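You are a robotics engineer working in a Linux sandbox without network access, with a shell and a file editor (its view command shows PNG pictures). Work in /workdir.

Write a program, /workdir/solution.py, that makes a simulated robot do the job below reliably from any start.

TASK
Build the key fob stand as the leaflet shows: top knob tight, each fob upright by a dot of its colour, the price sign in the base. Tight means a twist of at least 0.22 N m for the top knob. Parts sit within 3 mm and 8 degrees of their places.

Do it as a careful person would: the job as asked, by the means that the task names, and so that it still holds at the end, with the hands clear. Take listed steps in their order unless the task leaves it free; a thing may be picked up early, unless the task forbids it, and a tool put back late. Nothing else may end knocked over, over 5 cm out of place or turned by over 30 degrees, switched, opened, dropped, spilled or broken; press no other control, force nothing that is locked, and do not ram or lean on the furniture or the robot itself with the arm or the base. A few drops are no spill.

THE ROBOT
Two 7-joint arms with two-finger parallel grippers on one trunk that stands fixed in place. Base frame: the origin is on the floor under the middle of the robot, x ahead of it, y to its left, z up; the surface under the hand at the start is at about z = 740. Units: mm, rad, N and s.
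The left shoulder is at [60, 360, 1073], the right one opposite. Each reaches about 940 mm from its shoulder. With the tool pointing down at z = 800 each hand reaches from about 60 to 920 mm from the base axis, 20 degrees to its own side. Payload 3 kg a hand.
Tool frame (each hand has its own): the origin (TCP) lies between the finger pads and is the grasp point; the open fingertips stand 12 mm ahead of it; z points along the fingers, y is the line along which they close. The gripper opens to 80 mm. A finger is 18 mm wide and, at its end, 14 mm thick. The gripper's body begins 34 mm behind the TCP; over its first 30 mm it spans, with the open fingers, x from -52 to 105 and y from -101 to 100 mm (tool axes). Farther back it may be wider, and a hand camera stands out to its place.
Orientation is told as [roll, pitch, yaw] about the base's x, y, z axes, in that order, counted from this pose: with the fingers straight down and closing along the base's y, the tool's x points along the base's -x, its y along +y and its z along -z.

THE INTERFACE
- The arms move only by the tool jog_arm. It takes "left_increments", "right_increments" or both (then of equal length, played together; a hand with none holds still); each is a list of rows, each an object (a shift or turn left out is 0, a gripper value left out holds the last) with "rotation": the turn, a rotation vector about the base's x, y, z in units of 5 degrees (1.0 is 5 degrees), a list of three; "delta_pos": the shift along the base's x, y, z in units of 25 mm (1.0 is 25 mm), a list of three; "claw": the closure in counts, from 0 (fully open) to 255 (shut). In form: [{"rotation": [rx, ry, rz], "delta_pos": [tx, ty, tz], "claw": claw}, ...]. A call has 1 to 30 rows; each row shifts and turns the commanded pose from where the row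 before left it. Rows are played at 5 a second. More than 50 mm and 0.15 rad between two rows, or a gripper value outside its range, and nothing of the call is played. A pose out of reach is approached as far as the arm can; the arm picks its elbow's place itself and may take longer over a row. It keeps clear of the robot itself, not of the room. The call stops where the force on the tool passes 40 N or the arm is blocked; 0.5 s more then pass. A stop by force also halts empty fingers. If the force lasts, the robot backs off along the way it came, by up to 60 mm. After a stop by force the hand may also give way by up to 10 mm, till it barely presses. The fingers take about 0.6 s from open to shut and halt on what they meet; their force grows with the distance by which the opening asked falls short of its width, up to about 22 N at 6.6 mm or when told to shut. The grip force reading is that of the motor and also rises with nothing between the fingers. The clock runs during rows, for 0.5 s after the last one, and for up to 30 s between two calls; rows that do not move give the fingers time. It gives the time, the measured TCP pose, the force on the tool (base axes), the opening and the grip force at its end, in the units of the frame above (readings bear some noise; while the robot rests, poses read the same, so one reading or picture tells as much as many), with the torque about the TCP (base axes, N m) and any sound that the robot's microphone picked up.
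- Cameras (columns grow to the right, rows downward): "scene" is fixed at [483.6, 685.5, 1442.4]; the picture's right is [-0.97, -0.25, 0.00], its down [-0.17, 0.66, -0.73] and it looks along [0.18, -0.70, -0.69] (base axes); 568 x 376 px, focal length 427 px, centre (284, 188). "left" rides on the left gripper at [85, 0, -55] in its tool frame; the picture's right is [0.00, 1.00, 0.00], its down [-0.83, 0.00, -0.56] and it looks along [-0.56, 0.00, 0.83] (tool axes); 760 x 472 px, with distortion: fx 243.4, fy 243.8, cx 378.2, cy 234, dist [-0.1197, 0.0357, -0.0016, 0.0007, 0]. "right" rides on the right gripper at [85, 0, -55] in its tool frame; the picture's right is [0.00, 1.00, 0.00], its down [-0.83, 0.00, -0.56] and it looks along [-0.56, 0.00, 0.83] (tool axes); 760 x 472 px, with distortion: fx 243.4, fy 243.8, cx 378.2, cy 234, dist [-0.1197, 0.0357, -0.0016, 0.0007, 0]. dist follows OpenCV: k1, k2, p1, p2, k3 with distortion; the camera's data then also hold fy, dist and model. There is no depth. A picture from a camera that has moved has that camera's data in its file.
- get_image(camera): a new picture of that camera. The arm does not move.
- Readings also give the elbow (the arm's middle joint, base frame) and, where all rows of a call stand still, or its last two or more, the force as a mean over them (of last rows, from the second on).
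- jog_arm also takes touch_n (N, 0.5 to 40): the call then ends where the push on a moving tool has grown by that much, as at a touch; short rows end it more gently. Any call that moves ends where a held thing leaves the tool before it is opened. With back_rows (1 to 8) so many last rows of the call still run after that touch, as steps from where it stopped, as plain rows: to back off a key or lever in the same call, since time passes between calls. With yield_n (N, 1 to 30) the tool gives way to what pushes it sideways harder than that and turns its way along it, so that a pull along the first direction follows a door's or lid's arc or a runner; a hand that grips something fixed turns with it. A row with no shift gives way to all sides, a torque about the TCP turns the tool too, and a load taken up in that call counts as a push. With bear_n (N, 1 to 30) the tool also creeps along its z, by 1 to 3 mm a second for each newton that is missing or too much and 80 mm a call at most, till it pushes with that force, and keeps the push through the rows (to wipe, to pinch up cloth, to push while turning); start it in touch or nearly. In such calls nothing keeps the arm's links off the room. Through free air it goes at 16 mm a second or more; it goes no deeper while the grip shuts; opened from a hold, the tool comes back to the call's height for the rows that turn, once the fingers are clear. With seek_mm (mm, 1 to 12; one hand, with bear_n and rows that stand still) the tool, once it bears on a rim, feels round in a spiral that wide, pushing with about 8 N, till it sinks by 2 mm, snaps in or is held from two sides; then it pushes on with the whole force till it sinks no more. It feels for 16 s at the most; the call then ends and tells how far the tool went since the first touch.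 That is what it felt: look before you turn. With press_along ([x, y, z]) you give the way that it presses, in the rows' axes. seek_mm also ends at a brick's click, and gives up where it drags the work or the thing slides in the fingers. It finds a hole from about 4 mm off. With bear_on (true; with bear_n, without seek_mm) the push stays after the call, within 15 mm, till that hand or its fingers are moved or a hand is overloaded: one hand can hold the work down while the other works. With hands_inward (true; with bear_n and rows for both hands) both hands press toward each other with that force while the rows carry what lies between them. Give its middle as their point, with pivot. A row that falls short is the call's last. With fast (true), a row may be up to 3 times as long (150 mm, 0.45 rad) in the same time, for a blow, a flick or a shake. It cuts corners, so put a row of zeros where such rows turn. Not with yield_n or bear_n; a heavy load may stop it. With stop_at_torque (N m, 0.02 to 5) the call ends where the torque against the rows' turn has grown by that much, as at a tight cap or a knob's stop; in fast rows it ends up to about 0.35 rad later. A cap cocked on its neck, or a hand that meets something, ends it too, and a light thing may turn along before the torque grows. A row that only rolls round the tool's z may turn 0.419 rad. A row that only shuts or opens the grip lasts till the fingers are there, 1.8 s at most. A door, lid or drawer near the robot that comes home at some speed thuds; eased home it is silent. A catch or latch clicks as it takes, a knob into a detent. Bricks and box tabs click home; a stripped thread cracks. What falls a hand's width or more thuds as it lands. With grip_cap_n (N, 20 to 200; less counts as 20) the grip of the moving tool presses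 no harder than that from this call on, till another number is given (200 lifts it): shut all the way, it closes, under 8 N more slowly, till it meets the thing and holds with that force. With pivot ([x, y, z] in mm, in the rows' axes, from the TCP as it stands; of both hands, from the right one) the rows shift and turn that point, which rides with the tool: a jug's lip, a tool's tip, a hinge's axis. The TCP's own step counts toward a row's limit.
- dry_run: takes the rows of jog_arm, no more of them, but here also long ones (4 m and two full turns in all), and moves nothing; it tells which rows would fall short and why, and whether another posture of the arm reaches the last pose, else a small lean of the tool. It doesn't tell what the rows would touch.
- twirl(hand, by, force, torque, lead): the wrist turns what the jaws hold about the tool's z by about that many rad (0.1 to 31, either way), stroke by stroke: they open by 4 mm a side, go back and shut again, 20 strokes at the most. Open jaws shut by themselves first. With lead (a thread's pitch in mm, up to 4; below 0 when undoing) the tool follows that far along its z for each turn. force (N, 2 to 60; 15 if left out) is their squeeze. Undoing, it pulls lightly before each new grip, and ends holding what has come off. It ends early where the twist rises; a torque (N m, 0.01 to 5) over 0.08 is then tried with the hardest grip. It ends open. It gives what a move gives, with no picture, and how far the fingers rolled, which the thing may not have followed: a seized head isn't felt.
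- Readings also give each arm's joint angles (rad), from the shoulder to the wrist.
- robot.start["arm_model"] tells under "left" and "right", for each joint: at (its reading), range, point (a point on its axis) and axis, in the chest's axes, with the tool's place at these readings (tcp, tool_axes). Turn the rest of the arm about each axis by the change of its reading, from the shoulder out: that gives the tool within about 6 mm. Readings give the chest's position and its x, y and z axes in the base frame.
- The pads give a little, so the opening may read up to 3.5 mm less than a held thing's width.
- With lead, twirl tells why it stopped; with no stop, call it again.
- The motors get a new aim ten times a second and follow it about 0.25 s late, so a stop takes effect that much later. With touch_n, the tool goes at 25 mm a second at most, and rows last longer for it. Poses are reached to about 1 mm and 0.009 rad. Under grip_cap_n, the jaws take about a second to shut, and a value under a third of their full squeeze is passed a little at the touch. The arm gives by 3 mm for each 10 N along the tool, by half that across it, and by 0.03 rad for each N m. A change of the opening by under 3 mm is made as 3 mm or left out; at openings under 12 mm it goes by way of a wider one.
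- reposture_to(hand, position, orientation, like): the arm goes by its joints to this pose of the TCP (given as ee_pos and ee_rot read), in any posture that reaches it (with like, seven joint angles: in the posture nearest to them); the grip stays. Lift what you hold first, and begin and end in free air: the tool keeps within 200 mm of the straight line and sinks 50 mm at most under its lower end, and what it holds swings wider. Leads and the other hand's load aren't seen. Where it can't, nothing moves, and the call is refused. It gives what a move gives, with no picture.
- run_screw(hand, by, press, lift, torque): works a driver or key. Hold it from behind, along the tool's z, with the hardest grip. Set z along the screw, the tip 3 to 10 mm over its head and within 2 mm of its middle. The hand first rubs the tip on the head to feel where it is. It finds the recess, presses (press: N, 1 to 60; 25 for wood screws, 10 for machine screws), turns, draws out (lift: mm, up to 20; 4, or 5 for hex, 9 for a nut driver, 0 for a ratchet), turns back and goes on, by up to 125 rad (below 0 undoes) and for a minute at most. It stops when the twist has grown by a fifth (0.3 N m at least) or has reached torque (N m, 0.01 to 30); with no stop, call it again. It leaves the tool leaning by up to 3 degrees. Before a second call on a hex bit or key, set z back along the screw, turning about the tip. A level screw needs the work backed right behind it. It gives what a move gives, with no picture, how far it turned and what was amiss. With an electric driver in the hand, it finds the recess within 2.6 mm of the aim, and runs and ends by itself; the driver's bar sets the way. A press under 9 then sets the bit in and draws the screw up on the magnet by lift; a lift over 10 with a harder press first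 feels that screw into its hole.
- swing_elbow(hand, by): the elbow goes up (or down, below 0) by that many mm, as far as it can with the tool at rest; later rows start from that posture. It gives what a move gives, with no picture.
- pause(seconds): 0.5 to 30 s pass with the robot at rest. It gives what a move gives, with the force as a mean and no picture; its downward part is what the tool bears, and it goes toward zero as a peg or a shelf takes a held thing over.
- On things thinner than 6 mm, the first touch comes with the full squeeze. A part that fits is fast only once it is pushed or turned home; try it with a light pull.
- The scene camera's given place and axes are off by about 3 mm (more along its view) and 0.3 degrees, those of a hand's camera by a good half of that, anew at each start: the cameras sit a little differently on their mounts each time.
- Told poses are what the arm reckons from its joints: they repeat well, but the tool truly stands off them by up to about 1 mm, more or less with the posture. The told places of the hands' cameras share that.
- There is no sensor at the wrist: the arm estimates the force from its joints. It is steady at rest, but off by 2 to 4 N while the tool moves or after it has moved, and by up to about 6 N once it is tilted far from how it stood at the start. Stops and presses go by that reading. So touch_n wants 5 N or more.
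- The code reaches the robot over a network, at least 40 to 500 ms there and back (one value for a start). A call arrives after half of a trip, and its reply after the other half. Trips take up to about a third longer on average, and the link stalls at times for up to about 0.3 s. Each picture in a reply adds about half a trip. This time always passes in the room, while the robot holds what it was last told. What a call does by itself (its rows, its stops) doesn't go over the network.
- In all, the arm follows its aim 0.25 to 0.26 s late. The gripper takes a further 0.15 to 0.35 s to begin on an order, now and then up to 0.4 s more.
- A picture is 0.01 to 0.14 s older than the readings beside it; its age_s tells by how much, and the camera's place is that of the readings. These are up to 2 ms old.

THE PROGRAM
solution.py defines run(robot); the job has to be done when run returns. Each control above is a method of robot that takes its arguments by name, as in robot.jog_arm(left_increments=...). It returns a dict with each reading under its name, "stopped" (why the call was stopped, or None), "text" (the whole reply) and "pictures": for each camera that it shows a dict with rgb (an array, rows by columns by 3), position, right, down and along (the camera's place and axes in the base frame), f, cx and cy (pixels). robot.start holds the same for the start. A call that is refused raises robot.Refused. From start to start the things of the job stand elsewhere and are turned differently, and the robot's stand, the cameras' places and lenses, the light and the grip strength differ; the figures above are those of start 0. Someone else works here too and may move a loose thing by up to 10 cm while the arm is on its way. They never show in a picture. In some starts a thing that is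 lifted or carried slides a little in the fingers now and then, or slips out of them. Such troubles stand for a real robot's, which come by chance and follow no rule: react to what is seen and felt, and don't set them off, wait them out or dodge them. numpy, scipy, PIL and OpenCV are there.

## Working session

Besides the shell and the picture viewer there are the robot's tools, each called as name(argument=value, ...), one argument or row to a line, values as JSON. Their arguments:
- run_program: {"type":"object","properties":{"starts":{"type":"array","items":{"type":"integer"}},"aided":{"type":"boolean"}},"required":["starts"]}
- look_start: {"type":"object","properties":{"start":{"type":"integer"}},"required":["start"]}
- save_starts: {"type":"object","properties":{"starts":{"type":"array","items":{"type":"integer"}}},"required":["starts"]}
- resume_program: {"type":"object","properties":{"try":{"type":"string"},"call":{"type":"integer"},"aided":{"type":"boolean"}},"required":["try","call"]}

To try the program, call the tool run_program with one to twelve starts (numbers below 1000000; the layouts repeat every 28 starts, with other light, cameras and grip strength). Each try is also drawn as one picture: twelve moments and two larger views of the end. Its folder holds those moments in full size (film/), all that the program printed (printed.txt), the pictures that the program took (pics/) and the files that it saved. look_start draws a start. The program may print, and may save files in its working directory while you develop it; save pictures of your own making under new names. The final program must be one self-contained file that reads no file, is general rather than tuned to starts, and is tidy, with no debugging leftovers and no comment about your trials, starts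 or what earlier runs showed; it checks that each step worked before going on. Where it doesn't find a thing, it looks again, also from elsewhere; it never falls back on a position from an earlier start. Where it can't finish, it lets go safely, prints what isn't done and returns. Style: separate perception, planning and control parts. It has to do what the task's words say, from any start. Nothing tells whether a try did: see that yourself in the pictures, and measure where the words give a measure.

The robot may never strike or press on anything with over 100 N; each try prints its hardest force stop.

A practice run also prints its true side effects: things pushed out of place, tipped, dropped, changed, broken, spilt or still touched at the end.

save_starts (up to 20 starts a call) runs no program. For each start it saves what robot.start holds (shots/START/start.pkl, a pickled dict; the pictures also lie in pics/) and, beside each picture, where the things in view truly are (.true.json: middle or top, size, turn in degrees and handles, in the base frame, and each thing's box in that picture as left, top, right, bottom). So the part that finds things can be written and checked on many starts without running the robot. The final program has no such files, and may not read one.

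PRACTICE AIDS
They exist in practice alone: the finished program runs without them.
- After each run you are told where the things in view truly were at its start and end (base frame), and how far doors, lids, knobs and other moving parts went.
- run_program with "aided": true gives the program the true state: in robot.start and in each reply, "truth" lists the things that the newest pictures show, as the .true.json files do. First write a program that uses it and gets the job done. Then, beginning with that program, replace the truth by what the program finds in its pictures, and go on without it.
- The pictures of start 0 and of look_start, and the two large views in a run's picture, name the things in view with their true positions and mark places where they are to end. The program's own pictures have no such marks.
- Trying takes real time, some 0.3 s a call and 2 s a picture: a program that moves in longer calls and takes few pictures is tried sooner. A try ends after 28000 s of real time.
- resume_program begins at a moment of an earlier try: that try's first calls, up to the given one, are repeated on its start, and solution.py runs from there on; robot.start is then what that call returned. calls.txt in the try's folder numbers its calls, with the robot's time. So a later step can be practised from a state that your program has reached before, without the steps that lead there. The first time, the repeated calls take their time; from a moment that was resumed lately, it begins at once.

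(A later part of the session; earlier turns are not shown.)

run_program(
  starts=[40,41,42,43,44,45,46,47,48,49,50,51],
)

```text
start 40: the program ran to its end; ended at 390 s after 217 calls; force stops 0; side effects: none; picture: runs/015_start40/film.png
truly, at the start (base frame, mm): stand base middle [646.0, -130.0, 847.0], turned -108.0 degrees; short sleeve middle [635.0, -2.0, 750.0], turned 63.0 degrees; long sleeve middle [536.0, 156.0, 767.0], turned 151.0 degrees; orange sleeve middle [529.0, 70.0, 762.0], turned -125.0 degrees; large tier middle [718.0, 159.0, 755.0], turned 164.0 degrees; small tier middle [698.0, -318.0, 755.0], turned -111.0 degrees; red key fob middle [483.0, -269.0, 778.0], turned -101.0 degrees; blue key fob middle [471.0, -330.0, 778.0], turned -101.0 degrees; red key fob middle [522.0, -276.0, 778.0], turned -101.0 degrees; blue key fob middle [511.0, -337.0, 778.0], turned -101.0 degrees; red key fob middle [561.0, -284.0, 778.0], turned -101.0 degrees; blue key fob middle [550.0, -344.0, 778.0], turned -101.0 degrees; red key fob middle [601.0, -291.0, 778.0], turned -101.0 degrees; blue key fob middle [589.0, -352.0, 778.0], turned -101.0 degrees; green key fob middle [460.0, -391.0, 778.0], turned -101.0 degrees; green key fob middle [499.0, -398.0, 778.0], turned -101.0 degrees
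truly, at the end (base frame, mm): stand base middle [646.0, -135.0, 847.0], turned -107.0 degrees; long sleeve middle [674.0, -144.0, 841.0], turned 148.0 degrees; orange sleeve middle [674.0, -144.0, 920.0], turned -140.0 degrees; large tier middle [674.0, -144.0, 799.0], turned 163.0 degrees; small tier middle [674.0, -144.0, 883.0], turned -107.0 degrees; red key fob middle [483.0, -269.0, 778.0], turned -101.0 degrees; blue key fob middle [471.0, -330.0, 778.0], turned -101.0 degrees; red key fob middle [522.0, -276.0, 778.0], turned -101.0 degrees; blue key fob middle [511.0, -337.0, 778.0], turned -101.0 degrees; red key fob middle [561.0, -284.0, 778.0], turned -101.0 degrees; blue key fob middle [550.0, -344.0, 778.0], turned -101.0 degrees; red key fob middle [601.0, -291.0, 778.0], turned -101.0 degrees; blue key fob middle [589.0, -352.0, 778.0], turned -101.0 degrees; green key fob middle [460.0, -391.0, 778.0], turned -101.0 degrees; green key fob middle [499.0, -398.0, 778.0], turned -101.0 degrees; green key fob middle [538.0, -405.0, 778.0], turned -101.0 degrees
[118] the orange sleeve has slipped from the fingers
[206] something is in the way of the fingers at the base
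[211] something is in the way of the fingers at the base
[216] something is in the way of the fingers at the base
[216] Stopped, as tries have failed.
[217] Not done: red fob not in place, red fob not in place, red fob not in place, red fob not in place, blue fob not in place, blue fob not in place, blue f
calls 217 pics 34 sim 389.4 real 378 heard [36, 71, 118]

start 41: the program ran to its end; ended at 556 s after 183 calls; force stops 0; side effects: none; picture: runs/015_start41/film.png
truly, at the start (base frame, mm): stand base middle [730.0, 114.0, 847.0], turned -90.0 degrees; short sleeve middle [538.0, 440.0, 750.0], turned 177.0 degrees; long sleeve middle [536.0, 242.0, 767.0], turned 36.0 degrees; orange sleeve middle [565.0, 3.0, 762.0], turned -139.0 degrees; large tier middle [734.0, 426.0, 755.0], turned -122.0 degrees; small tier middle [845.0, -50.0, 755.0], turned -81.0 degrees; red key fob middle [578.0, -80.0, 778.0], turned -84.0 degrees; blue key fob middle [584.0, -141.0, 778.0], turned -84.0 degrees; red key fob middle [618.0, -75.0, 778.0], turned -84.0 degrees; blue key fob middle [624.0, -137.0, 778.0], turned -84.0 degrees; red key fob middle [657.0, -71.0, 778.0], turned -84.0 degrees; blue key fob middle [664.0, -133.0, 778.0], turned -84.0 degrees; red key fob middle [697.0, -67.0, 778.0], turned -84.0 degrees; blue key fob middle [704.0, -129.0, 778.0], turned -84.0 degrees; green key fob middle [591.0, -203.0, 778.0], turned -84.0 degrees; green key fob middle [631.0, -199.0, 778.0], turned -84.0 degrees
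truly, at the end (base frame, mm): stand base middle [725.0, 112.0, 847.0], turned -91.0 degrees; long sleeve middle [755.0, 112.0, 841.0], turned 59.0 degrees; orange sleeve middle [756.0, 112.0, 920.0], turned -136.0 degrees; large tier middle [755.0, 112.0, 799.0], turned -91.0 degrees; small tier middle [756.0, 112.0, 883.0], turned -91.0 degrees; red key fob middle [578.0, -80.0, 778.0], turned -84.0 degrees; blue key fob middle [584.0, -141.0, 778.0], turned -84.0 degrees; red key fob middle [618.0, -75.0, 778.0], turned -84.0 degrees; blue key fob middle [624.0, -137.0, 778.0], turned -84.0 degrees; red key fob middle [657.0, -71.0, 778.0], turned -84.0 degrees; blue key fob middle [664.0, -133.0, 778.0], turned -84.0 degrees; red key fob middle [697.0, -67.0, 778.0], turned -84.0 degrees; blue key fob middle [704.0, -129.0, 778.0], turned -84.0 degrees; green key fob middle [591.0, -203.0, 778.0], turned -84.0 degrees; green key fob middle [631.0, -199.0, 778.0], turned -84.0 degrees; green key fob middle [670.0, -194.0, 778.0], turned -84.0 degrees
[51] the large tier has slipped from the fingers
[180] the left arm has not got to its aim (out of reach)
[181] the left arm has not got to its aim (out of reach)
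[182] the left arm has not got to its aim (out of reach)
[182] Stopped, as tries have failed.
ine 1655, in run
    try: _run(_Spy(robot))
         ~~~~^^^^^^^^^^^^^
  File "solution.py", line 1575, in run
    job.finish()
    ~~~~~~~~~~^^
  File "solution.py", line 1602, in g
    try: r = f(self, *a, **k)
             ~^^^^^^^^^^^^^^^
  File "solution.py", line 1566, in finish
    self.make_way_for(None)
    ~~~~~~~~~~~~~~~~~^^^^^^
  File "solution.py", line 1436, in make_way_for
    other.move(self.route(other, other.rest_pose))
    ~~~~~~~~~~^^^^^^^^^^^^^^^^^^^^^^^^^^^^^^^^^^^^
  File "solution.py", line 1241, in move
    raise Setback(f"the {self.side} arm has not got to its aim ({stopped or 'out of reach'})")
<run_path>.Setback: the left arm has not got to its aim (out of reach)

calls 183 pics 33 sim 555.8 real 647 heard [38, 51, 75]

start 42: the program ran to its end; ended at 874 s after 408 calls; force stops 1, the hardest at 41 N; side effects: none; picture: runs/015_start42/film.png
truly, at the start (base frame, mm): stand base middle [687.0, 302.0, 847.0], turned -75.0 degrees; short sleeve middle [545.0, 146.0, 750.0], turned -157.0 degrees; long sleeve middle [497.0, 405.0, 767.0], turned -42.0 degrees; orange sleeve middle [482.0, 560.0, 762.0], turned -94.0 degrees; large tier middle [688.0, 574.0, 755.0], turned -103.0 degrees; small tier middle [803.0, 145.0, 755.0], turned 136.0 degrees; red key fob middle [584.0, 80.0, 778.0], turned -78.0 degrees; blue key fob middle [597.0, 19.0, 778.0], turned -78.0 degrees; red key fob middle [623.0, 88.0, 778.0], turned -78.0 degrees; blue key fob middle [636.0, 28.0, 778.0], turned -78.0 degrees; red key fob middle [662.0, 97.0, 778.0], turned -78.0 degrees; blue key fob middle [675.0, 36.0, 778.0], turned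 -78.0 degrees; red key fob middle [701.0, 105.0, 778.0], turned -78.0 degrees; blue key fob middle [714.0, 44.0, 778.0], turned -78.0 degrees; green key fob middle [610.0, -41.0, 778.0], turned -78.0 degrees; green key fob middle [649.0, -33.0, 778.0], turned -78.0 degrees
truly, at the end (base frame, mm): stand base middle [690.0, 297.0, 847.0], turned -77.0 degrees; long sleeve middle [720.0, 305.0, 841.0], turned -44.0 degrees; orange sleeve middle [719.0, 304.0, 920.0], turned -92.0 degrees; large tier middle [720.0, 304.0, 799.0], turned -77.0 degrees; small tier middle [719.0, 304.0, 883.0], turned 103.0 degrees; red key fob middle [584.0, 80.0, 778.0], turned -78.0 degrees; blue key fob middle [597.0, 19.0, 778.0], turned -78.0 degrees; red key fob middle [623.0, 88.0, 778.0], turned -78.0 degrees; blue key fob middle [636.0, 28.0, 778.0], turned -78.0 degrees; red key fob middle [662.0, 97.0, 778.0], turned -78.0 degrees; blue key fob middle [675.0, 36.0, 778.0], turned -78.0 degrees; red key fob middle [701.0, 105.0, 778.0], turned -78.0 degrees; blue key fob middle [714.0, 44.0, 778.0], turned -78.0 degrees; green key fob middle [610.0, -41.0, 778.0], turned -78.0 degrees; green key fob middle [649.0, -33.0, 778.0], turned -78.0 degrees; green key fob middle [688.0, -25.0, 778.0], turned -78.0 degrees
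[189] the knob does not go into its place
[269] the knob does not go into its place
[405] the left arm has not got to its aim (out of reach)
[406] the left arm has not got to its aim (out of reach)
[407] the left arm has not got to its aim (out of reach)
[407] Stopped, as tries have failed.
ine 1655, in run
    try: _run(_Spy(robot))
         ~~~~^^^^^^^^^^^^^
  File "solution.py", line 1575, in run
    job.finish()
    ~~~~~~~~~~^^
  File "solution.py", line 1602, in g
    try: r = f(self, *a, **k)
             ~^^^^^^^^^^^^^^^
  File "solution.py", line 1566, in finish
    self.make_way_for(None)
    ~~~~~~~~~~~~~~~~~^^^^^^
  File "solution.py", line 1436, in make_way_for
    other.move(self.route(other, other.rest_pose))
    ~~~~~~~~~~^^^^^^^^^^^^^^^^^^^^^^^^^^^^^^^^^^^^
  File "solution.py", line 1241, in move
    raise Setback(f"the {self.side} arm has not got to its aim ({stopped or 'out of reach'})")
<run_path>.Setback: the left arm has not got to its aim (out of reach)

calls 408 pics 33 sim 873.6 real 1187 heard [36, 55]

start 43: the program ran to its end; ended at 738 s after 345 calls; force stops 0; side effects: none; picture: runs/015_start43/film.png
truly, at the start (base frame, mm): stand base middle [735.0, 83.0, 847.0], turned 32.0 degrees; short sleeve middle [564.0, 134.0, 750.0], turned -26.0 degrees; long sleeve middle [543.0, 352.0, 767.0], turned 96.0 degrees; orange sleeve middle [808.0, 249.0, 762.0], turned -84.0 degrees; large tier middle [729.0, 429.0, 755.0], turned 160.0 degrees; small tier middle [915.0, -172.0, 755.0], turned 161.0 degrees; red key fob middle [563.0, -74.0, 778.0], turned -90.0 degrees; blue key fob middle [563.0, -136.0, 778.0], turned -90.0 degrees; red key fob middle [603.0, -74.0, 778.0], turned -90.0 degrees;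 blue key fob middle [603.0, -136.0, 778.0], turned -90.0 degrees; red key fob middle [643.0, -74.0, 778.0], turned -90.0 degrees; blue key fob middle [643.0, -136.0, 778.0], turned -90.0 degrees; red key fob middle [683.0, -74.0, 778.0], turned -90.0 degrees; blue key fob middle [683.0, -136.0, 778.0], turned -90.0 degrees; green key fob middle [564.0, -198.0, 778.0], turned -90.0 degrees; green key fob middle [604.0, -198.0, 778.0], turned -90.0 degrees
truly, at the end (base frame, mm): stand base middle [735.0, 83.0, 847.0], turned 31.0 degrees; long sleeve middle [720.0, 109.0, 841.0], turned 94.0 degrees; orange sleeve middle [719.0, 109.0, 920.0], turned -86.0 degrees; large tier middle [720.0, 109.0, 799.0], turned 121.0 degrees; small tier middle [719.0, 109.0, 883.0], turned 121.0 degrees; red key fob middle [563.0, -74.0, 778.0], turned -90.0 degrees; blue key fob middle [563.0, -136.0, 778.0], turned -90.0 degrees; red key fob middle [603.0, -74.0, 778.0], turned -90.0 degrees; blue key fob middle [603.0, -136.0, 778.0], turned -90.0 degrees; red key fob middle [643.0, -74.0, 778.0], turned -90.0 degrees; blue key fob middle [643.0, -136.0, 778.0], turned -90.0 degrees; red key fob middle [683.0, -74.0, 778.0], turned -90.0 degrees; blue key fob middle [683.0, -136.0, 778.0], turned -90.0 degrees; green key fob middle [564.0, -198.0, 778.0], turned -90.0 degrees; green key fob middle [604.0, -198.0, 778.0], turned -90.0 degrees; green key fob middle [644.0, -198.0, 778.0], turned -90.0 degrees
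[139] the long sleeve does not go into its place
[342] the left arm has not got to its aim (out of reach)
[343] the left arm has not got to its aim (out of reach)
[344] the left arm has not got to its aim (out of reach)
[344] Stopped, as tries have failed.
ine 1655, in run
    try: _run(_Spy(robot))
         ~~~~^^^^^^^^^^^^^
  File "solution.py", line 1575, in run
    job.finish()
    ~~~~~~~~~~^^
  File "solution.py", line 1602, in g
    try: r = f(self, *a, **k)
             ~^^^^^^^^^^^^^^^
  File "solution.py", line 1566, in finish
    self.make_way_for(None)
    ~~~~~~~~~~~~~~~~~^^^^^^
  File "solution.py", line 1436, in make_way_for
    other.move(self.route(other, other.rest_pose))
    ~~~~~~~~~~^^^^^^^^^^^^^^^^^^^^^^^^^^^^^^^^^^^^
  File "solution.py", line 1241, in move
    raise Setback(f"the {self.side} arm has not got to its aim ({stopped or 'out of reach'})")
<run_path>.Setback: the left arm has not got to its aim (out of reach)

calls 345 pics 31 sim 738.3 real 849 heard [74]

start 44: the program ran to its end; ended at 597 s after 375 calls; force stops 0; side effects: none; picture: runs/015_start44/film.png
truly, at the start (base frame, mm): stand base middle [724.0, 226.0, 847.0], turned -85.0 degrees; short sleeve middle [547.0, 489.0, 750.0], turned 99.0 degrees; long sleeve middle [563.0, 239.0, 767.0], turned 143.0 degrees; orange sleeve middle [500.0, 555.0, 762.0], turned 150.0 degrees; large tier middle [771.0, 523.0, 755.0], turned -142.0 degrees; small tier middle [816.0, 64.0, 755.0], turned 3.0 degrees; red key fob middle [569.0, 21.0, 778.0], turned -84.0 degrees; blue key fob middle [575.0, -41.0, 778.0], turned -84.0 degrees; red key fob middle [608.0, 25.0, 778.0], turned -84.0 degrees; blue key fob middle [614.0, -37.0, 778.0], turned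 -84.0 degrees; red key fob middle [648.0, 29.0, 778.0], turned -84.0 degrees; blue key fob middle [654.0, -33.0, 778.0], turned -84.0 degrees; red key fob middle [688.0, 32.0, 778.0], turned -84.0 degrees; blue key fob middle [694.0, -29.0, 778.0], turned -84.0 degrees; green key fob middle [581.0, -103.0, 778.0], turned -84.0 degrees; green key fob middle [621.0, -99.0, 778.0], turned -84.0 degrees
truly, at the end (base frame, mm): stand base middle [720.0, 229.0, 847.0], turned -84.0 degrees; long sleeve middle [749.0, 232.0, 841.0], turned 149.0 degrees; orange sleeve middle [750.0, 233.0, 920.0], turned 157.0 degrees; large tier middle [750.0, 232.0, 799.0], turned -173.0 degrees; small tier middle [750.0, 232.0, 883.0], turned 96.0 degrees; red key fob middle [569.0, 21.0, 778.0], turned -84.0 degrees; blue key fob middle [575.0, -41.0, 778.0], turned -84.0 degrees; red key fob middle [608.0, 25.0, 778.0], turned -84.0 degrees; blue key fob middle [614.0, -37.0, 778.0], turned -84.0 degrees; red key fob middle [648.0, 29.0, 778.0], turned -84.0 degrees; blue key fob middle [654.0, -33.0, 778.0], turned -84.0 degrees; red key fob middle [688.0, 32.0, 778.0], turned -84.0 degrees; blue key fob middle [694.0, -29.0, 778.0], turned -84.0 degrees; green key fob middle [581.0, -103.0, 778.0], turned -84.0 degrees; green key fob middle [621.0, -99.0, 778.0], turned -84.0 degrees; green key fob middle [660.0, -95.0, 778.0], turned -84.0 degrees
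[214] the knob does not go into its place
[292] the knob does not go into its place
[370] the knob does not go into its place
[374] Stopped, as tries have failed.
[375] Not done: knob not in place, red fob not in place, red fob not in place, red fob not in place, red fob not in place, blue fob not in place, blue fob n
calls 375 pics 31 sim 597.2 real 730 heard [36, 55]

start 45: the program ran to its end; ended at 526 s after 203 calls; force stops 0; side effects: none; picture: runs/015_start45/film.png
truly, at the start (base frame, mm): stand base middle [737.0, 6.0, 847.0], turned 109.0 degrees; short sleeve middle [548.0, -36.0, 750.0], turned 165.0 degrees; long sleeve middle [570.0, 108.0, 767.0], turned -160.0 degrees; orange sleeve middle [616.0, 267.0, 762.0], turned -90.0 degrees; large tier middle [773.0, 289.0, 755.0], turned -23.0 degrees; small tier middle [837.0, -181.0, 755.0], turned 97.0 degrees; red key fob middle [565.0, -188.0, 778.0], turned -87.0 degrees; blue key fob middle [568.0, -250.0, 778.0], turned -87.0 degrees; red key fob middle [605.0, -186.0, 778.0], turned -87.0 degrees; blue key fob middle [608.0, -248.0, 778.0], turned -87.0 degrees; red key fob middle [645.0, -184.0, 778.0], turned -87.0 degrees; blue key fob middle [648.0, -246.0, 778.0], turned -87.0 degrees; red key fob middle [684.0, -182.0, 778.0], turned -87.0 degrees; blue key fob middle [688.0, -244.0, 778.0], turned -87.0 degrees; green key fob middle [571.0, -312.0, 778.0], turned -87.0 degrees; green key fob middle [611.0, -310.0, 778.0], turned -87.0 degrees
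truly, at the end (base frame, mm): stand base middle [742.0, 5.0, 847.0], turned 107.0 degrees; long sleeve middle [713.0, -4.0, 841.0], turned -158.0 degrees; orange sleeve middle [714.0, -4.0, 920.0], turned -87.0 degrees; large tier middle [713.0, -4.0, 799.0], turned 17.0 degrees; small tier middle [713.0, -4.0, 883.0], turned 107.0 degrees; red key fob middle [565.0, -188.0, 778.0], turned -87.0 degrees; blue key fob middle [568.0, -250.0, 778.0], turned -87.0 degrees; red key fob middle [605.0, -186.0, 778.0], turned -87.0 degrees; blue key fob middle [608.0, -248.0, 778.0], turned -87.0 degrees; red key fob middle [645.0, -184.0, 778.0], turned -87.0 degrees; blue key fob middle [648.0, -246.0, 778.0], turned -87.0 degrees; red key fob middle [684.0, -182.0, 778.0], turned -87.0 degrees; blue key fob middle [688.0, -244.0, 778.0], turned -87.0 degrees; green key fob middle [571.0, -312.0, 778.0], turned -87.0 degrees; green key fob middle [611.0, -310.0, 778.0], turned -87.0 degrees; green key fob middle [651.0, -308.0, 778.0], turned -87.0 degrees
[200] the right arm has not got to its aim (out of reach)
[201] the right arm has not got to its aim (out of reach)
[202] the right arm has not got to its aim (out of reach)
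[202] Stopped, as tries have failed.
ne 1655, in run
    try: _run(_Spy(robot))
         ~~~~^^^^^^^^^^^^^
  File "solution.py", line 1575, in run
    job.finish()
    ~~~~~~~~~~^^
  File "solution.py", line 1602, in g
    try: r = f(self, *a, **k)
             ~^^^^^^^^^^^^^^^
  File "solution.py", line 1566, in finish
    self.make_way_for(None)
    ~~~~~~~~~~~~~~~~~^^^^^^
  File "solution.py", line 1436, in make_way_for
    other.move(self.route(other, other.rest_pose))
    ~~~~~~~~~~^^^^^^^^^^^^^^^^^^^^^^^^^^^^^^^^^^^^
  File "solution.py", line 1241, in move
    raise Setback(f"the {self.side} arm has not got to its aim ({stopped or 'out of reach'})")
<run_path>.Setback: the right arm has not got to its aim (out of reach)

calls 203 pics 29 sim 526.1 real 601 heard [37, 55]

start 46: the program ran to its end; ended at 515 s after 192 calls; force stops 0; side effects: none; picture: runs/015_start46/film.png
truly, at the start (base frame, mm): stand base middle [778.0, 102.0, 847.0], turned -88.0 degrees; short sleeve middle [593.0, 161.0, 750.0], turned 170.0 degrees; long sleeve middle [603.0, 52.0, 767.0], turned -55.0 degrees; orange sleeve middle [852.0, 249.0, 762.0], turned 157.0 degrees; large tier middle [807.0, 425.0, 755.0], turned -60.0 degrees; small tier middle [856.0, -76.0, 755.0], turned -84.0 degrees; red key fob middle [619.0, -69.0, 778.0], turned -90.0 degrees; blue key fob middle [619.0, -131.0, 778.0], turned -90.0 degrees; red key fob middle [659.0, -69.0, 778.0], turned -90.0 degrees; blue key fob middle [659.0, -131.0, 778.0], turned -90.0 degrees; red key fob middle [699.0, -69.0, 778.0], turned -90.0 degrees; blue key fob middle [699.0, -131.0, 778.0], turned -90.0 degrees; red key fob middle [739.0, -69.0, 778.0], turned -90.0 degrees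; blue key fob middle [739.0, -131.0, 778.0], turned -90.0 degrees; green key fob middle [619.0, -193.0, 778.0], turned -90.0 degrees; green key fob middle [659.0, -193.0, 778.0], turned -90.0 degrees
truly, at the end (base frame, mm): stand base middle [698.0, 112.0, 847.0], turned -89.0 degrees; long sleeve middle [729.0, 113.0, 841.0], turned -70.0 degrees; orange sleeve middle [728.0, 113.0, 920.0], turned 158.0 degrees; large tier middle [728.0, 113.0, 799.0], turned -90.0 degrees; small tier middle [728.0, 113.0, 883.0], turned -89.0 degrees; red key fob middle [619.0, -69.0, 778.0], turned -90.0 degrees; blue key fob middle [619.0, -131.0, 778.0], turned -90.0 degrees; red key fob middle [659.0, -69.0, 778.0], turned -90.0 degrees; blue key fob middle [659.0, -131.0, 778.0], turned -90.0 degrees; red key fob middle [699.0, -69.0, 778.0], turned -90.0 degrees; blue key fob middle [699.0, -131.0, 778.0], turned -90.0 degrees; red key fob middle [739.0, -69.0, 778.0], turned -90.0 degrees; blue key fob middle [739.0, -131.0, 778.0], turned -90.0 degrees; green key fob middle [619.0, -193.0, 778.0], turned -90.0 degrees; green key fob middle [659.0, -193.0, 778.0], turned -90.0 degrees; green key fob middle [699.0, -193.0, 778.0], turned -90.0 degrees
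[189] the left arm has not got to its aim (out of reach)
[190] the left arm has not got to its aim (out of reach)
[191] the left arm has not got to its aim (out of reach)
[191] Stopped, as tries have failed.
ine 1655, in run
    try: _run(_Spy(robot))
         ~~~~^^^^^^^^^^^^^
  File "solution.py", line 1575, in run
    job.finish()
    ~~~~~~~~~~^^
  File "solution.py", line 1602, in g
    try: r = f(self, *a, **k)
             ~^^^^^^^^^^^^^^^
  File "solution.py", line 1566, in finish
    self.make_way_for(None)
    ~~~~~~~~~~~~~~~~~^^^^^^
  File "solution.py", line 1436, in make_way_for
    other.move(self.route(other, other.rest_pose))
    ~~~~~~~~~~^^^^^^^^^^^^^^^^^^^^^^^^^^^^^^^^^^^^
  File "solution.py", line 1241, in move
    raise Setback(f"the {self.side} arm has not got to its aim ({stopped or 'out of reach'})")
<run_path>.Setback: the left arm has not got to its aim (out of reach)

calls 192 pics 31 sim 514.4 real 593 heard [36, 65]

start 47: the program ran to its end; ended at 560 s after 188 calls; force stops 0; side effects: none; picture: runs/015_start47/film.png
truly, at the start (base frame, mm): stand base middle [639.0, -68.0, 847.0], turned -106.0 degrees; short sleeve middle [600.0, -184.0, 750.0], turned -147.0 degrees; long sleeve middle [603.0, 133.0, 767.0], turned -50.0 degrees; orange sleeve middle [591.0, 208.0, 762.0], turned 178.0 degrees; large tier middle [798.0, 200.0, 755.0], turned 99.0 degrees; small tier middle [761.0, -454.0, 755.0], turned 56.0 degrees; red key fob middle [500.0, -224.0, 778.0], turned -103.0 degrees; blue key fob middle [487.0, -284.0, 778.0], turned -103.0 degrees; red key fob middle [539.0, -233.0, 778.0], turned -103.0 degrees; blue key fob middle [526.0, -293.0, 778.0], turned -103.0 degrees; red key fob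 middle [578.0, -242.0, 778.0], turned -103.0 degrees; blue key fob middle [565.0, -302.0, 778.0], turned -103.0 degrees; red key fob middle [617.0, -251.0, 778.0], turned -103.0 degrees; blue key fob middle [604.0, -311.0, 778.0], turned -103.0 degrees; green key fob middle [473.0, -345.0, 778.0], turned -103.0 degrees; green key fob middle [512.0, -354.0, 778.0], turned -103.0 degrees
truly, at the end (base frame, mm): stand base middle [639.0, -69.0, 847.0], turned -106.0 degrees; long sleeve middle [667.0, -77.0, 841.0], turned -53.0 degrees; orange sleeve middle [668.0, -76.0, 920.0], turned 178.0 degrees; large tier middle [668.0, -77.0, 799.0], turned 74.0 degrees; small tier middle [668.0, -77.0, 883.0], turned 74.0 degrees; red key fob middle [500.0, -224.0, 778.0], turned -103.0 degrees; blue key fob middle [487.0, -284.0, 778.0], turned -103.0 degrees; red key fob middle [539.0, -233.0, 778.0], turned -103.0 degrees; blue key fob middle [526.0, -293.0, 778.0], turned -103.0 degrees; red key fob middle [578.0, -242.0, 778.0], turned -103.0 degrees; blue key fob middle [565.0, -302.0, 778.0], turned -103.0 degrees; red key fob middle [617.0, -251.0, 778.0], turned -103.0 degrees; blue key fob middle [604.0, -311.0, 778.0], turned -103.0 degrees; green key fob middle [473.0, -345.0, 778.0], turned -103.0 degrees; green key fob middle [512.0, -354.0, 778.0], turned -103.0 degrees; green key fob middle [551.0, -363.0, 778.0], turned -103.0 degrees
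[91] the small tier has slipped from the fingers
[108] the small tier has slipped from the fingers
[185] the right arm has not got to its aim (out of reach)
[186] the right arm has not got to its aim (out of reach)
[187] the right arm has not got to its aim (out of reach)
[187] Stopped, as tries have failed.
ne 1655, in run
    try: _run(_Spy(robot))
         ~~~~^^^^^^^^^^^^^
  File "solution.py", line 1575, in run
    job.finish()
    ~~~~~~~~~~^^
  File "solution.py", line 1602, in g
    try: r = f(self, *a, **k)
             ~^^^^^^^^^^^^^^^
  File "solution.py", line 1566, in finish
    self.make_way_for(None)
    ~~~~~~~~~~~~~~~~~^^^^^^
  File "solution.py", line 1436, in make_way_for
    other.move(self.route(other, other.rest_pose))
    ~~~~~~~~~~^^^^^^^^^^^^^^^^^^^^^^^^^^^^^^^^^^^^
  File "solution.py", line 1241, in move
    raise Setback(f"the {self.side} arm has not got to its aim ({stopped or 'out of reach'})")
<run_path>.Setback: the right arm has not got to its aim (out of reach)

calls 188 pics 37 sim 559.7 real 629 heard [36, 56, 91]

start 48: the program ran to its end; ended at 559 s after 241 calls; force stops 0; side effects: none; picture: runs/015_start48/film.png
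truly, at the start (base frame, mm): stand base middle [700.0, 8.0, 847.0], turned -84.0 degrees; short sleeve middle [633.0, -124.0, 750.0], turned 98.0 degrees; long sleeve middle [730.0, -127.0, 767.0], turned 153.0 degrees; orange sleeve middle [643.0, 173.0, 762.0], turned -126.0 degrees; large tier middle [810.0, 239.0, 755.0], turned 178.0 degrees; small tier middle [843.0, -168.0, 755.0], turned 77.0 degrees; red key fob middle [605.0, -199.0, 778.0], turned -87.0 degrees; blue key fob middle [608.0, -261.0, 778.0], turned -87.0 degrees; red key fob middle [645.0, -197.0, 778.0], turned -87.0 degrees; blue key fob middle [647.0, -259.0, 778.0], turned -87.0 degrees; red key fob middle [685.0, -195.0, 778.0], turned -87.0 degrees; blue key fob middle [687.0, -257.0, 778.0], turned -87.0 degrees; red key fob middle [725.0, -193.0, 778.0], turned -87.0 degrees; blue key fob middle [727.0, -255.0, 778.0], turned -87.0 degrees; green key fob middle [610.0, -323.0, 778.0], turned -87.0 degrees; green key fob middle [650.0, -321.0, 778.0], turned -87.0 degrees
truly, at the end (base frame, mm): stand base middle [699.0, 7.0, 847.0], turned -81.0 degrees; long sleeve middle [728.0, 12.0, 841.0], turned 159.0 degrees; orange sleeve middle [729.0, 12.0, 920.0], turned -124.0 degrees; large tier middle [728.0, 12.0, 799.0], turned -171.0 degrees; small tier middle [728.0, 12.0, 883.0], turned 98.0 degrees; red key fob middle [605.0, -199.0, 778.0], turned -87.0 degrees; blue key fob middle [608.0, -261.0, 778.0], turned -87.0 degrees; red key fob middle [645.0, -197.0, 778.0], turned -87.0 degrees; blue key fob middle [647.0, -259.0, 778.0], turned -87.0 degrees; red key fob middle [685.0, -195.0, 778.0], turned -87.0 degrees; blue key fob middle [687.0, -257.0, 778.0], turned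 -87.0 degrees; red key fob middle [725.0, -193.0, 778.0], turned -87.0 degrees; blue key fob middle [727.0, -255.0, 778.0], turned -87.0 degrees; green key fob middle [610.0, -323.0, 778.0], turned -87.0 degrees; green key fob middle [650.0, -321.0, 778.0], turned -87.0 degrees; green key fob middle [690.0, -319.0, 778.0], turned -87.0 degrees
[63] the large tier has slipped from the fingers
[173] the orange sleeve is not where it was
[181] the orange sleeve has slipped from the fingers
[238] the left arm has not got to its aim (out of reach)
[239] the left arm has not got to its aim (out of reach)
[240] the left arm has not got to its aim (out of reach)
[240] Stopped, as tries have failed.
ine 1655, in run
    try: _run(_Spy(robot))
         ~~~~^^^^^^^^^^^^^
  File "solution.py", line 1575, in run
    job.finish()
    ~~~~~~~~~~^^
  File "solution.py", line 1602, in g
    try: r = f(self, *a, **k)
             ~^^^^^^^^^^^^^^^
  File "solution.py", line 1566, in finish
    self.make_way_for(None)
    ~~~~~~~~~~~~~~~~~^^^^^^
  File "solution.py", line 1436, in make_way_for
    other.move(self.route(other, other.rest_pose))
    ~~~~~~~~~~^^^^^^^^^^^^^^^^^^^^^^^^^^^^^^^^^^^^
  File "solution.py", line 1241, in move
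    raise Setback(f"the {self.side} arm has not got to its aim ({stopped or 'out of reach'})")
<run_path>.Setback: the left arm has not got to its aim (out of reach)

calls 241 pics 39 sim 558.6 real 623 heard [48, 86]

start 49: the program ran to its end; ended at 292 s after 163 calls; force stops 0; side effects: none; picture: runs/015_start49/film.png
truly, at the start (base frame, mm): stand base middle [791.0, -99.0, 847.0], turned -96.0 degrees; short sleeve middle [639.0, -4.0, 750.0], turned 144.0 degrees; long sleeve middle [724.0, 86.0, 767.0], turned 41.0 degrees; orange sleeve middle [879.0, 16.0, 762.0], turned 51.0 degrees; large tier middle [909.0, 208.0, 755.0], turned -31.0 degrees; small tier middle [865.0, -258.0, 755.0], turned -100.0 degrees; red key fob middle [629.0, -256.0, 778.0], turned -96.0 degrees; blue key fob middle [622.0, -317.0, 778.0], turned -96.0 degrees; red key fob middle [669.0, -260.0, 778.0], turned -96.0 degrees; blue key fob middle [662.0, -321.0, 778.0], turned -96.0 degrees; red key fob middle [708.0, -264.0, 778.0], turned -96.0 degrees; blue key fob middle [702.0, -326.0, 778.0], turned -96.0 degrees; red key fob middle [748.0, -268.0, 778.0], turned -96.0 degrees; blue key fob middle [742.0, -330.0, 778.0], turned -96.0 degrees; green key fob middle [616.0, -379.0, 778.0], turned -96.0 degrees; green key fob middle [656.0, -383.0, 778.0], turned -96.0 degrees
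truly, at the end (base frame, mm): stand base middle [704.0, -75.0, 847.0], turned -96.0 degrees; long sleeve middle [734.0, -78.0, 841.0], turned 44.0 degrees; orange sleeve middle [879.0, 16.0, 762.0], turned 51.0 degrees; large tier middle [734.0, -78.0, 799.0], turned -6.0 degrees; small tier middle [734.0, -78.0, 883.0], turned -96.0 degrees; red key fob middle [629.0, -256.0, 778.0], turned -96.0 degrees; blue key fob middle [622.0, -317.0, 778.0], turned -96.0 degrees; red key fob middle [669.0, -260.0, 778.0], turned -96.0 degrees; blue key fob middle [662.0, -321.0, 778.0], turned -96.0 degrees; red key fob middle [708.0, -264.0, 778.0], turned -96.0 degrees; blue key fob middle [702.0, -326.0, 778.0], turned -96.0 degrees; red key fob middle [748.0, -268.0, 778.0], turned -96.0 degrees; blue key fob middle [742.0, -330.0, 778.0], turned -96.0 degrees; green key fob middle [616.0, -379.0, 778.0], turned -96.0 degrees; green key fob middle [656.0, -383.0, 778.0], turned -96.0 degrees; green key fob middle [696.0, -387.0, 778.0], turned -96.0 degrees
[162] no arm can take the next part to its place
[162] no arm can take the next part to its place
[162] no arm can take the next part to its place
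[162] Stopped, as tries have failed.
[163] Not done: orange sleeve not in place, knob not in place, red fob not in place, red fob not in place, red fob not in place, red fob not in place, blue 
calls 163 pics 24 sim 292.2 real 289 heard [37, 71]

start 50: the program ran to its end; ended at 472 s after 181 calls; force stops 0; side effects: none; picture: runs/015_start50/film.png
truly, at the start (base frame, mm): stand base middle [669.0, 203.0, 847.0], turned -77.0 degrees; short sleeve middle [571.0, 296.0, 750.0], turned -155.0 degrees; long sleeve middle [532.0, 117.0, 767.0], turned -107.0 degrees; orange sleeve middle [821.0, 214.0, 762.0], turned -22.0 degrees; large tier middle [625.0, 486.0, 755.0], turned -65.0 degrees; small tier middle [792.0, 80.0, 755.0], turned 101.0 degrees; red key fob middle [568.0, 1.0, 778.0], turned -77.0 degrees; blue key fob middle [583.0, -59.0, 778.0], turned -77.0 degrees; red key fob middle [607.0, 11.0, 778.0], turned -77.0 degrees; blue key fob middle [621.0, -50.0, 778.0], turned -77.0 degrees; red key fob middle [646.0, 20.0, 778.0], turned -77.0 degrees; blue key fob middle [660.0, -40.0, 778.0], turned -77.0 degrees; red key fob middle [685.0, 29.0, 778.0], turned -77.0 degrees; blue key fob middle [699.0, -31.0, 778.0], turned -77.0 degrees; green key fob middle [597.0, -119.0, 778.0], turned -77.0 degrees; green key fob middle [636.0, -110.0, 778.0], turned -77.0 degrees
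truly, at the end (base frame, mm): stand base middle [560.0, 284.0, 847.0], turned -73.0 degrees; long sleeve middle [590.0, 293.0, 841.0], turned -103.0 degrees; orange sleeve middle [589.0, 293.0, 920.0], turned 12.0 degrees; large tier middle [589.0, 293.0, 799.0], turned -72.0 degrees; small tier middle [589.0, 293.0, 883.0], turned 108.0 degrees; red key fob middle [568.0, 1.0, 778.0], turned -77.0 degrees; blue key fob middle [583.0, -59.0, 778.0], turned -77.0 degrees; red key fob middle [607.0, 11.0, 778.0], turned -77.0 degrees; blue key fob middle [621.0, -50.0, 778.0], turned -77.0 degrees; red key fob middle [646.0, 20.0, 778.0], turned -77.0 degrees; blue key fob middle [660.0, -40.0, 778.0], turned -77.0 degrees; red key fob middle [685.0, 29.0, 778.0], turned -77.0 degrees; blue key fob middle [699.0, -31.0, 778.0], turned -77.0 degrees; green key fob middle [597.0, -119.0, 778.0], turned -77.0 degrees; green key fob middle [636.0, -110.0, 778.0], turned -77.0 degrees; green key fob middle [675.0, -101.0, 778.0], turned -77.0 degrees
[178] the left arm has not got to its aim (out of reach)
[179] the left arm has not got to its aim (out of reach)
[180] the left arm has not got to its aim (out of reach)
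[180] Stopped, as tries have failed.
ine 1655, in run
    try: _run(_Spy(robot))
         ~~~~^^^^^^^^^^^^^
  File "solution.py", line 1575, in run
    job.finish()
    ~~~~~~~~~~^^
  File "solution.py", line 1602, in g
    try: r = f(self, *a, **k)
             ~^^^^^^^^^^^^^^^
  File "solution.py", line 1566, in finish
    self.make_way_for(None)
    ~~~~~~~~~~~~~~~~~^^^^^^
  File "solution.py", line 1436, in make_way_for
    other.move(self.route(other, other.rest_pose))
    ~~~~~~~~~~^^^^^^^^^^^^^^^^^^^^^^^^^^^^^^^^^^^^
  File "solution.py", line 1241, in move
    raise Setback(f"the {self.side} arm has not got to its aim ({stopped or 'out of reach'})")
<run_path>.Setback: the left arm has not got to its aim (out of reach)

calls 181 pics 31 sim 471.9 real 531 heard [38, 57]

start 51: the program ran to its end; ended at 533 s after 193 calls; force stops 0; side effects: none; picture: runs/015_start51/film.png
truly, at the start (base frame, mm): stand base middle [660.0, 15.0, 847.0], turned -111.0 degrees; short sleeve middle [631.0, 306.0, 750.0], turned 103.0 degrees; long sleeve middle [513.0, 163.0, 767.0], turned -58.0 degrees; orange sleeve middle [625.0, 214.0, 762.0], turned 21.0 degrees; large tier middle [818.0, 231.0, 755.0], turned 8.0 degrees; small tier middle [756.0, -256.0, 755.0], turned 163.0 degrees; red key fob middle [487.0, -81.0, 778.0], turned -105.0 degrees; blue key fob middle [472.0, -141.0, 778.0], turned -105.0 degrees; red key fob middle [526.0, -91.0, 778.0], turned -105.0 degrees; blue key fob middle [510.0, -151.0, 778.0], turned -105.0 degrees; red key fob middle [565.0, -101.0, 778.0], turned -105.0 degrees; blue key fob middle [549.0, -161.0, 778.0], turned -105.0 degrees; red key fob middle [603.0, -112.0, 778.0], turned -105.0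 degrees; blue key fob middle [588.0, -172.0, 778.0], turned -105.0 degrees; green key fob middle [456.0, -201.0, 778.0], turned -105.0 degrees; green key fob middle [494.0, -211.0, 778.0], turned -105.0 degrees
truly, at the end (base frame, mm): stand base middle [657.0, 15.0, 847.0], turned -111.0 degrees; long sleeve middle [685.0, 5.0, 841.0], turned -67.0 degrees; orange sleeve middle [685.0, 4.0, 920.0], turned 12.0 degrees; large tier middle [685.0, 4.0, 799.0], turned -21.0 degrees; small tier middle [685.0, 4.0, 883.0], turned 159.0 degrees; red key fob middle [487.0, -81.0, 778.0], turned -105.0 degrees; blue key fob middle [472.0, -141.0, 778.0], turned -105.0 degrees; red key fob middle [526.0, -91.0, 778.0], turned -105.0 degrees; blue key fob middle [510.0, -151.0, 778.0], turned -105.0 degrees; red key fob middle [565.0, -101.0, 778.0], turned -105.0 degrees; blue key fob middle [549.0, -161.0, 778.0], turned -105.0 degrees; red key fob middle [603.0, -112.0, 778.0], turned -105.0 degrees; blue key fob middle [588.0, -172.0, 778.0], turned -105.0 degrees; green key fob middle [456.0, -201.0, 778.0], turned -105.0 degrees; green key fob middle [494.0, -211.0, 778.0], turned -105.0 degrees; green key fob middle [533.0, -221.0, 778.0], turned -105.0 degrees
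[190] the right arm has not got to its aim (out of reach)
[191] the right arm has not got to its aim (out of reach)
[192] the right arm has not got to its aim (out of reach)
[192] Stopped, as tries have failed.
ne 1655, in run
    try: _run(_Spy(robot))
         ~~~~^^^^^^^^^^^^^
  File "solution.py", line 1575, in run
    job.finish()
    ~~~~~~~~~~^^
  File "solution.py", line 1602, in g
    try: r = f(self, *a, **k)
             ~^^^^^^^^^^^^^^^
  File "solution.py", line 1566, in finish
    self.make_way_for(None)
    ~~~~~~~~~~~~~~~~~^^^^^^
  File "solution.py", line 1436, in make_way_for
    other.move(self.route(other, other.rest_pose))
    ~~~~~~~~~~^^^^^^^^^^^^^^^^^^^^^^^^^^^^^^^^^^^^
  File "solution.py", line 1241, in move
    raise Setback(f"the {self.side} arm has not got to its aim ({stopped or 'out of reach'})")
<run_path>.Setback: the right arm has not got to its aim (out of reach)

calls 193 pics 29 sim 532.9 real 615 heard [38]
```

```bash
cd /workdir
W=150 dev/lg start50 164 179 a | cut -d' ' -f2,4-; echo; W=170 dev/lg start44 129 146 a | cut -d' ' -f2,4-
```

```text
164 pic 30 left
164 fit sits knob pic 30 [590.4 292.8 946.4 -0.2 0. 1.2] d [0.14 0.22 -0.76 -0.18 0.04 0.] sup 0.71 pres 0.82
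164 = sits knob -> True
164 > tighten_knob
164 > reach_for left base [0 0. 225. 0.2 -0.2 -68.4] 36
165 jog l 10 [591.2 291.8 991.5] [0.1 0.1 -52.] F [-0.1 -0.2 0.4] Tz 0.02 w 50.0 
166 pic 31 left
166 fit refine base pic 31 [588.4 293.1 738.8 0.3 0.3 16.9] d [-0.87 0.47 -0.42 0.2 0.09 0.67] sup 0.81 pres 0.46
167 jog l 1 [588.9 292.4 991.2] [0.5 -0.3 -51.5] F [0. -0.2 0.2] Tz 0.11 w 50.0 
168 jog l 6 {t9} [588.8 292.2 963.4] [0.5 -0.3 -51.5] F [-0.6 -0.2 0.2] Tz 0.10 w 50.0 
168 = feel [588.4 293.1 963.8 0.2 -0.2 -51.6] -> -0.35
169 twi l 0 {'by': 31, 'force': 30, 'torque': 0.2, 'lead': 1.0} [589.3 291.8 960.] [0.3 0.1 168.] F [-0.2 0.1 0.8] Tz 0.23 w 54.8 ['fingers rolle
169 = run_down -> False
170 twi l 0 {'by': 31, 'force': 30, 'torque': 0.2, 'lead': 1.0} [588.9 292.5 955.9] [-0.1 -0.8 168.] F [0.1 0.1 -0.4] Tz 0.02 w 54.5 ['fingers ro
170 = run_down -> False
171 twi l 0 {'by': 31, 'force': 30, 'torque': 0.2, 'lead': 1.0} [588.9 292.2 956.] [0.4 1.1 -11.] F [0.4 -0.3 0.9] Tz 0.04 w 54.8 the twist at th
171 = run_down -> True
172 jog l 9 [589.2 293. 955.9] [-0.1 0. -52.2] F [0.5 -0.6 -0.3] Tz 0.00 w 54.8 
173 jog l 1 [588.8 292.8 955.7] [-0.1 0. -52.1] F [-1. -1.1 -0.5] Tz 0.25 w 35.6 
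174 jog l 8 {'bear_n': 15} [589.1 292.7 955.6] [-0.1 -0.1 -52.] F [-7.6 0.2 17.] Tz 0.01 w 35.6 
175 jog l 4 {'bear_n': 15} [589.1 292.7 955.6] [-0.1 -0.2 -55.3] F [-3.7 -0.2 15.2] Tz 0.57 w 35.6 
176 jog l 4 {'bear_n': 15} [589.2 292.7 955.6] [0. -0.3 -59.2] F [-4.3 -0.6 15.1] Tz 0.69 w 35.6 
177 jog l 1 [589.1 292.8 955.6] [0. -0.3 -59.2] F [1.1 0.5 0.5] Tz 0.09 w 49.7 
177 = wring [588.9 292.2 956. 0. 0. -52.3] -> True
178 jog l 6 [589.1 292.6 984.6] [0. -0.3 -60.2] F [0.7 -0.1 -0.2] Tz 0.05 w 49.7 
178 PRINT the left arm has not got to its aim (out of reach)
178 > tighten_knob
178 > reach_for left base [0 0. 225. 0.1 -0.4 -69.1] 36
179 jog l 6 [589.4 292.3 984.5] [-0.1 0.3 -53.3] F [0.7 -0.7 1.4] Tz 0.11 w 49.7 
179 PRINT the left arm has not got to its aim (out of reach)
179 > tighten_knob
179 > reach_for left base [0 0. 225. 0.1 -0.4 -69.1] 36
File line 1655, in run
try:
~~~~^^^^^^^^^^^^^
File line 1575, in run
job.finish()
~~~~~~~~~~^^
File line 1602, in g
try: = f(self, *a, **k)
~^^^^^^^^^^^^^^^
File line 1566, in finish
self.make_way_for(None)
~~~~~~~~~~~~~~~~~^^^^^^
File line 1436, in make_way_for
other.move(self.route(other,
~~~~~~~~~~^^^^^^^^^^^^^^^^^^^^^^^^^^^^^^^^^^^^
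File line 1241, in move
raise {self.side} arm has not got to its aim ({stopped or 'out of reach'})")
the arm has not got to its aim (out of reach)


129 jog l 4 {t6.0} [750.1 232.6 974.7] [0. 15. 36.5] F [-0.2 -0.1 -0.9] Tz -0.01 w 32.0 STOP 4  touch
129 = feel [751.2 230.7 966.9 0. 15. 36.3] -> 7.78
130 jog l 1 [750. 233.3 978.7] [0. 15. 36.5] F [-0.4 -0.2 -0.8] Tz -0.11 w 32.0 
131 jog l 1 [749.9 232.9 979.1] [0. 14.9 36.5] F [-0.4 -0.3 -0.8] Tz -0.11 w 32.0 
132 jog l 4 {t6.0} [750.5 233.4 975.3] [0. 15. 36.5] F [-0.4 0.3 -1.4] Tz -0.07 w 32.0 STOP 4  touch
133 jog l 1 [750.4 233.2 977.2] [0. 14.9 36.5] F [-0.8 0. -1.9] Tz -0.12 w 32.0 
134 jog l 4 {t6.0} [750.5 233. 966.2] [0. 14.9 36.4] F [0. -1. -0.5] Tz 0.05 w 32.0 
134 = feel [752. 230.8 966.9 0. 15. 36.3] -> -0.72
135 jog l 6 {t9} [750.5 233.2 936.4] [0. 14.9 36.4] F [0.1 0.2 0.1] Tz -0.08 w 32.0 
135 = feel [752. 230.8 936.9 0. 15. 36.3] -> -0.52
136 jog l 1 [750.5 233.2 936.4] [0. 14.9 36.4] F [0.1 0.2 0.4] Tz -0.08 w 45.9 
137 jog l 5 [750.2 233.2 964.1] [-0.1 14.9 36.5] F [0.7 0.7 -1.] Tz -0.07 w 45.9 
137 > confirm left orange sleeve
138 jog l 16 [641.9 253.2 1040.] [0.1 -0.1 -10.5] F [2.8 -0.1 -1.3] Tz -0.12 w 45.9 
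139 pic 25 left
139 fit sits orange sleeve pic 25 [751.7 231.6 896.4 -0.2 0.1 6.3] d [0.26 0.71 -1.56 -0.19 0.09 -0.] sup 0.79 pres 0.91
139 = sits orange sleeve -> True
139 > thread knob
139 = better_spot [knob] -> None
140 = choose -> T(left knob c1.7 pick[554.2 622.4 757. 0. 15. -60.] place[751.5 230.9 964.9 0 15. -68.7] drop0)
140 > carry_out T(left knob c1.7 pick[554.2 622.4 757. 0. 15. -60.] place[751.5 230.9 964.9 0 15. -68.7] drop0)
140 > reach_for left knob [0. 0. 17. 0. 15. -60.] 36
141 jog l 18 [552.8 624. 785.3] [0.1 15.2 -60.1] F [0.1 0.6 1.9] Tz -0.01 w 45.9 
142 jog l 1 [552.8 624. 785.2] [0.1 15.1 -60.1] F [0.2 0.5 2.] Tz 0.04 w 50.2 
143 pic 26 left
143 fit refine knob pic 26 [554.8 622.8 739. 0. 0 -0.] d [0.63 0.4 -0.97 0.03 -0.02 -0.] sup 0.82 pres 0.97
144 jog l 1 [553. 624.9 785.3] [0.1 15.1 -60.1] F [0.3 0.8 1.8] Tz -0.16 w 50.2 
145 jog l 6 {t9} [553.7 624.8 755.5] [0.1 15.2 -60.1] F [0.8 1.1 0.7] Tz -0.08 w 50.2 
145 = feel [554.8 622.8 756. 0. 15. -60.] -> -0.53
146 jog l 1 [553.5 624.9 755.7] [0.1 15.2 -60.1] F [0.9 1.1 0.5] Tz -0.10 w 35.6 
```

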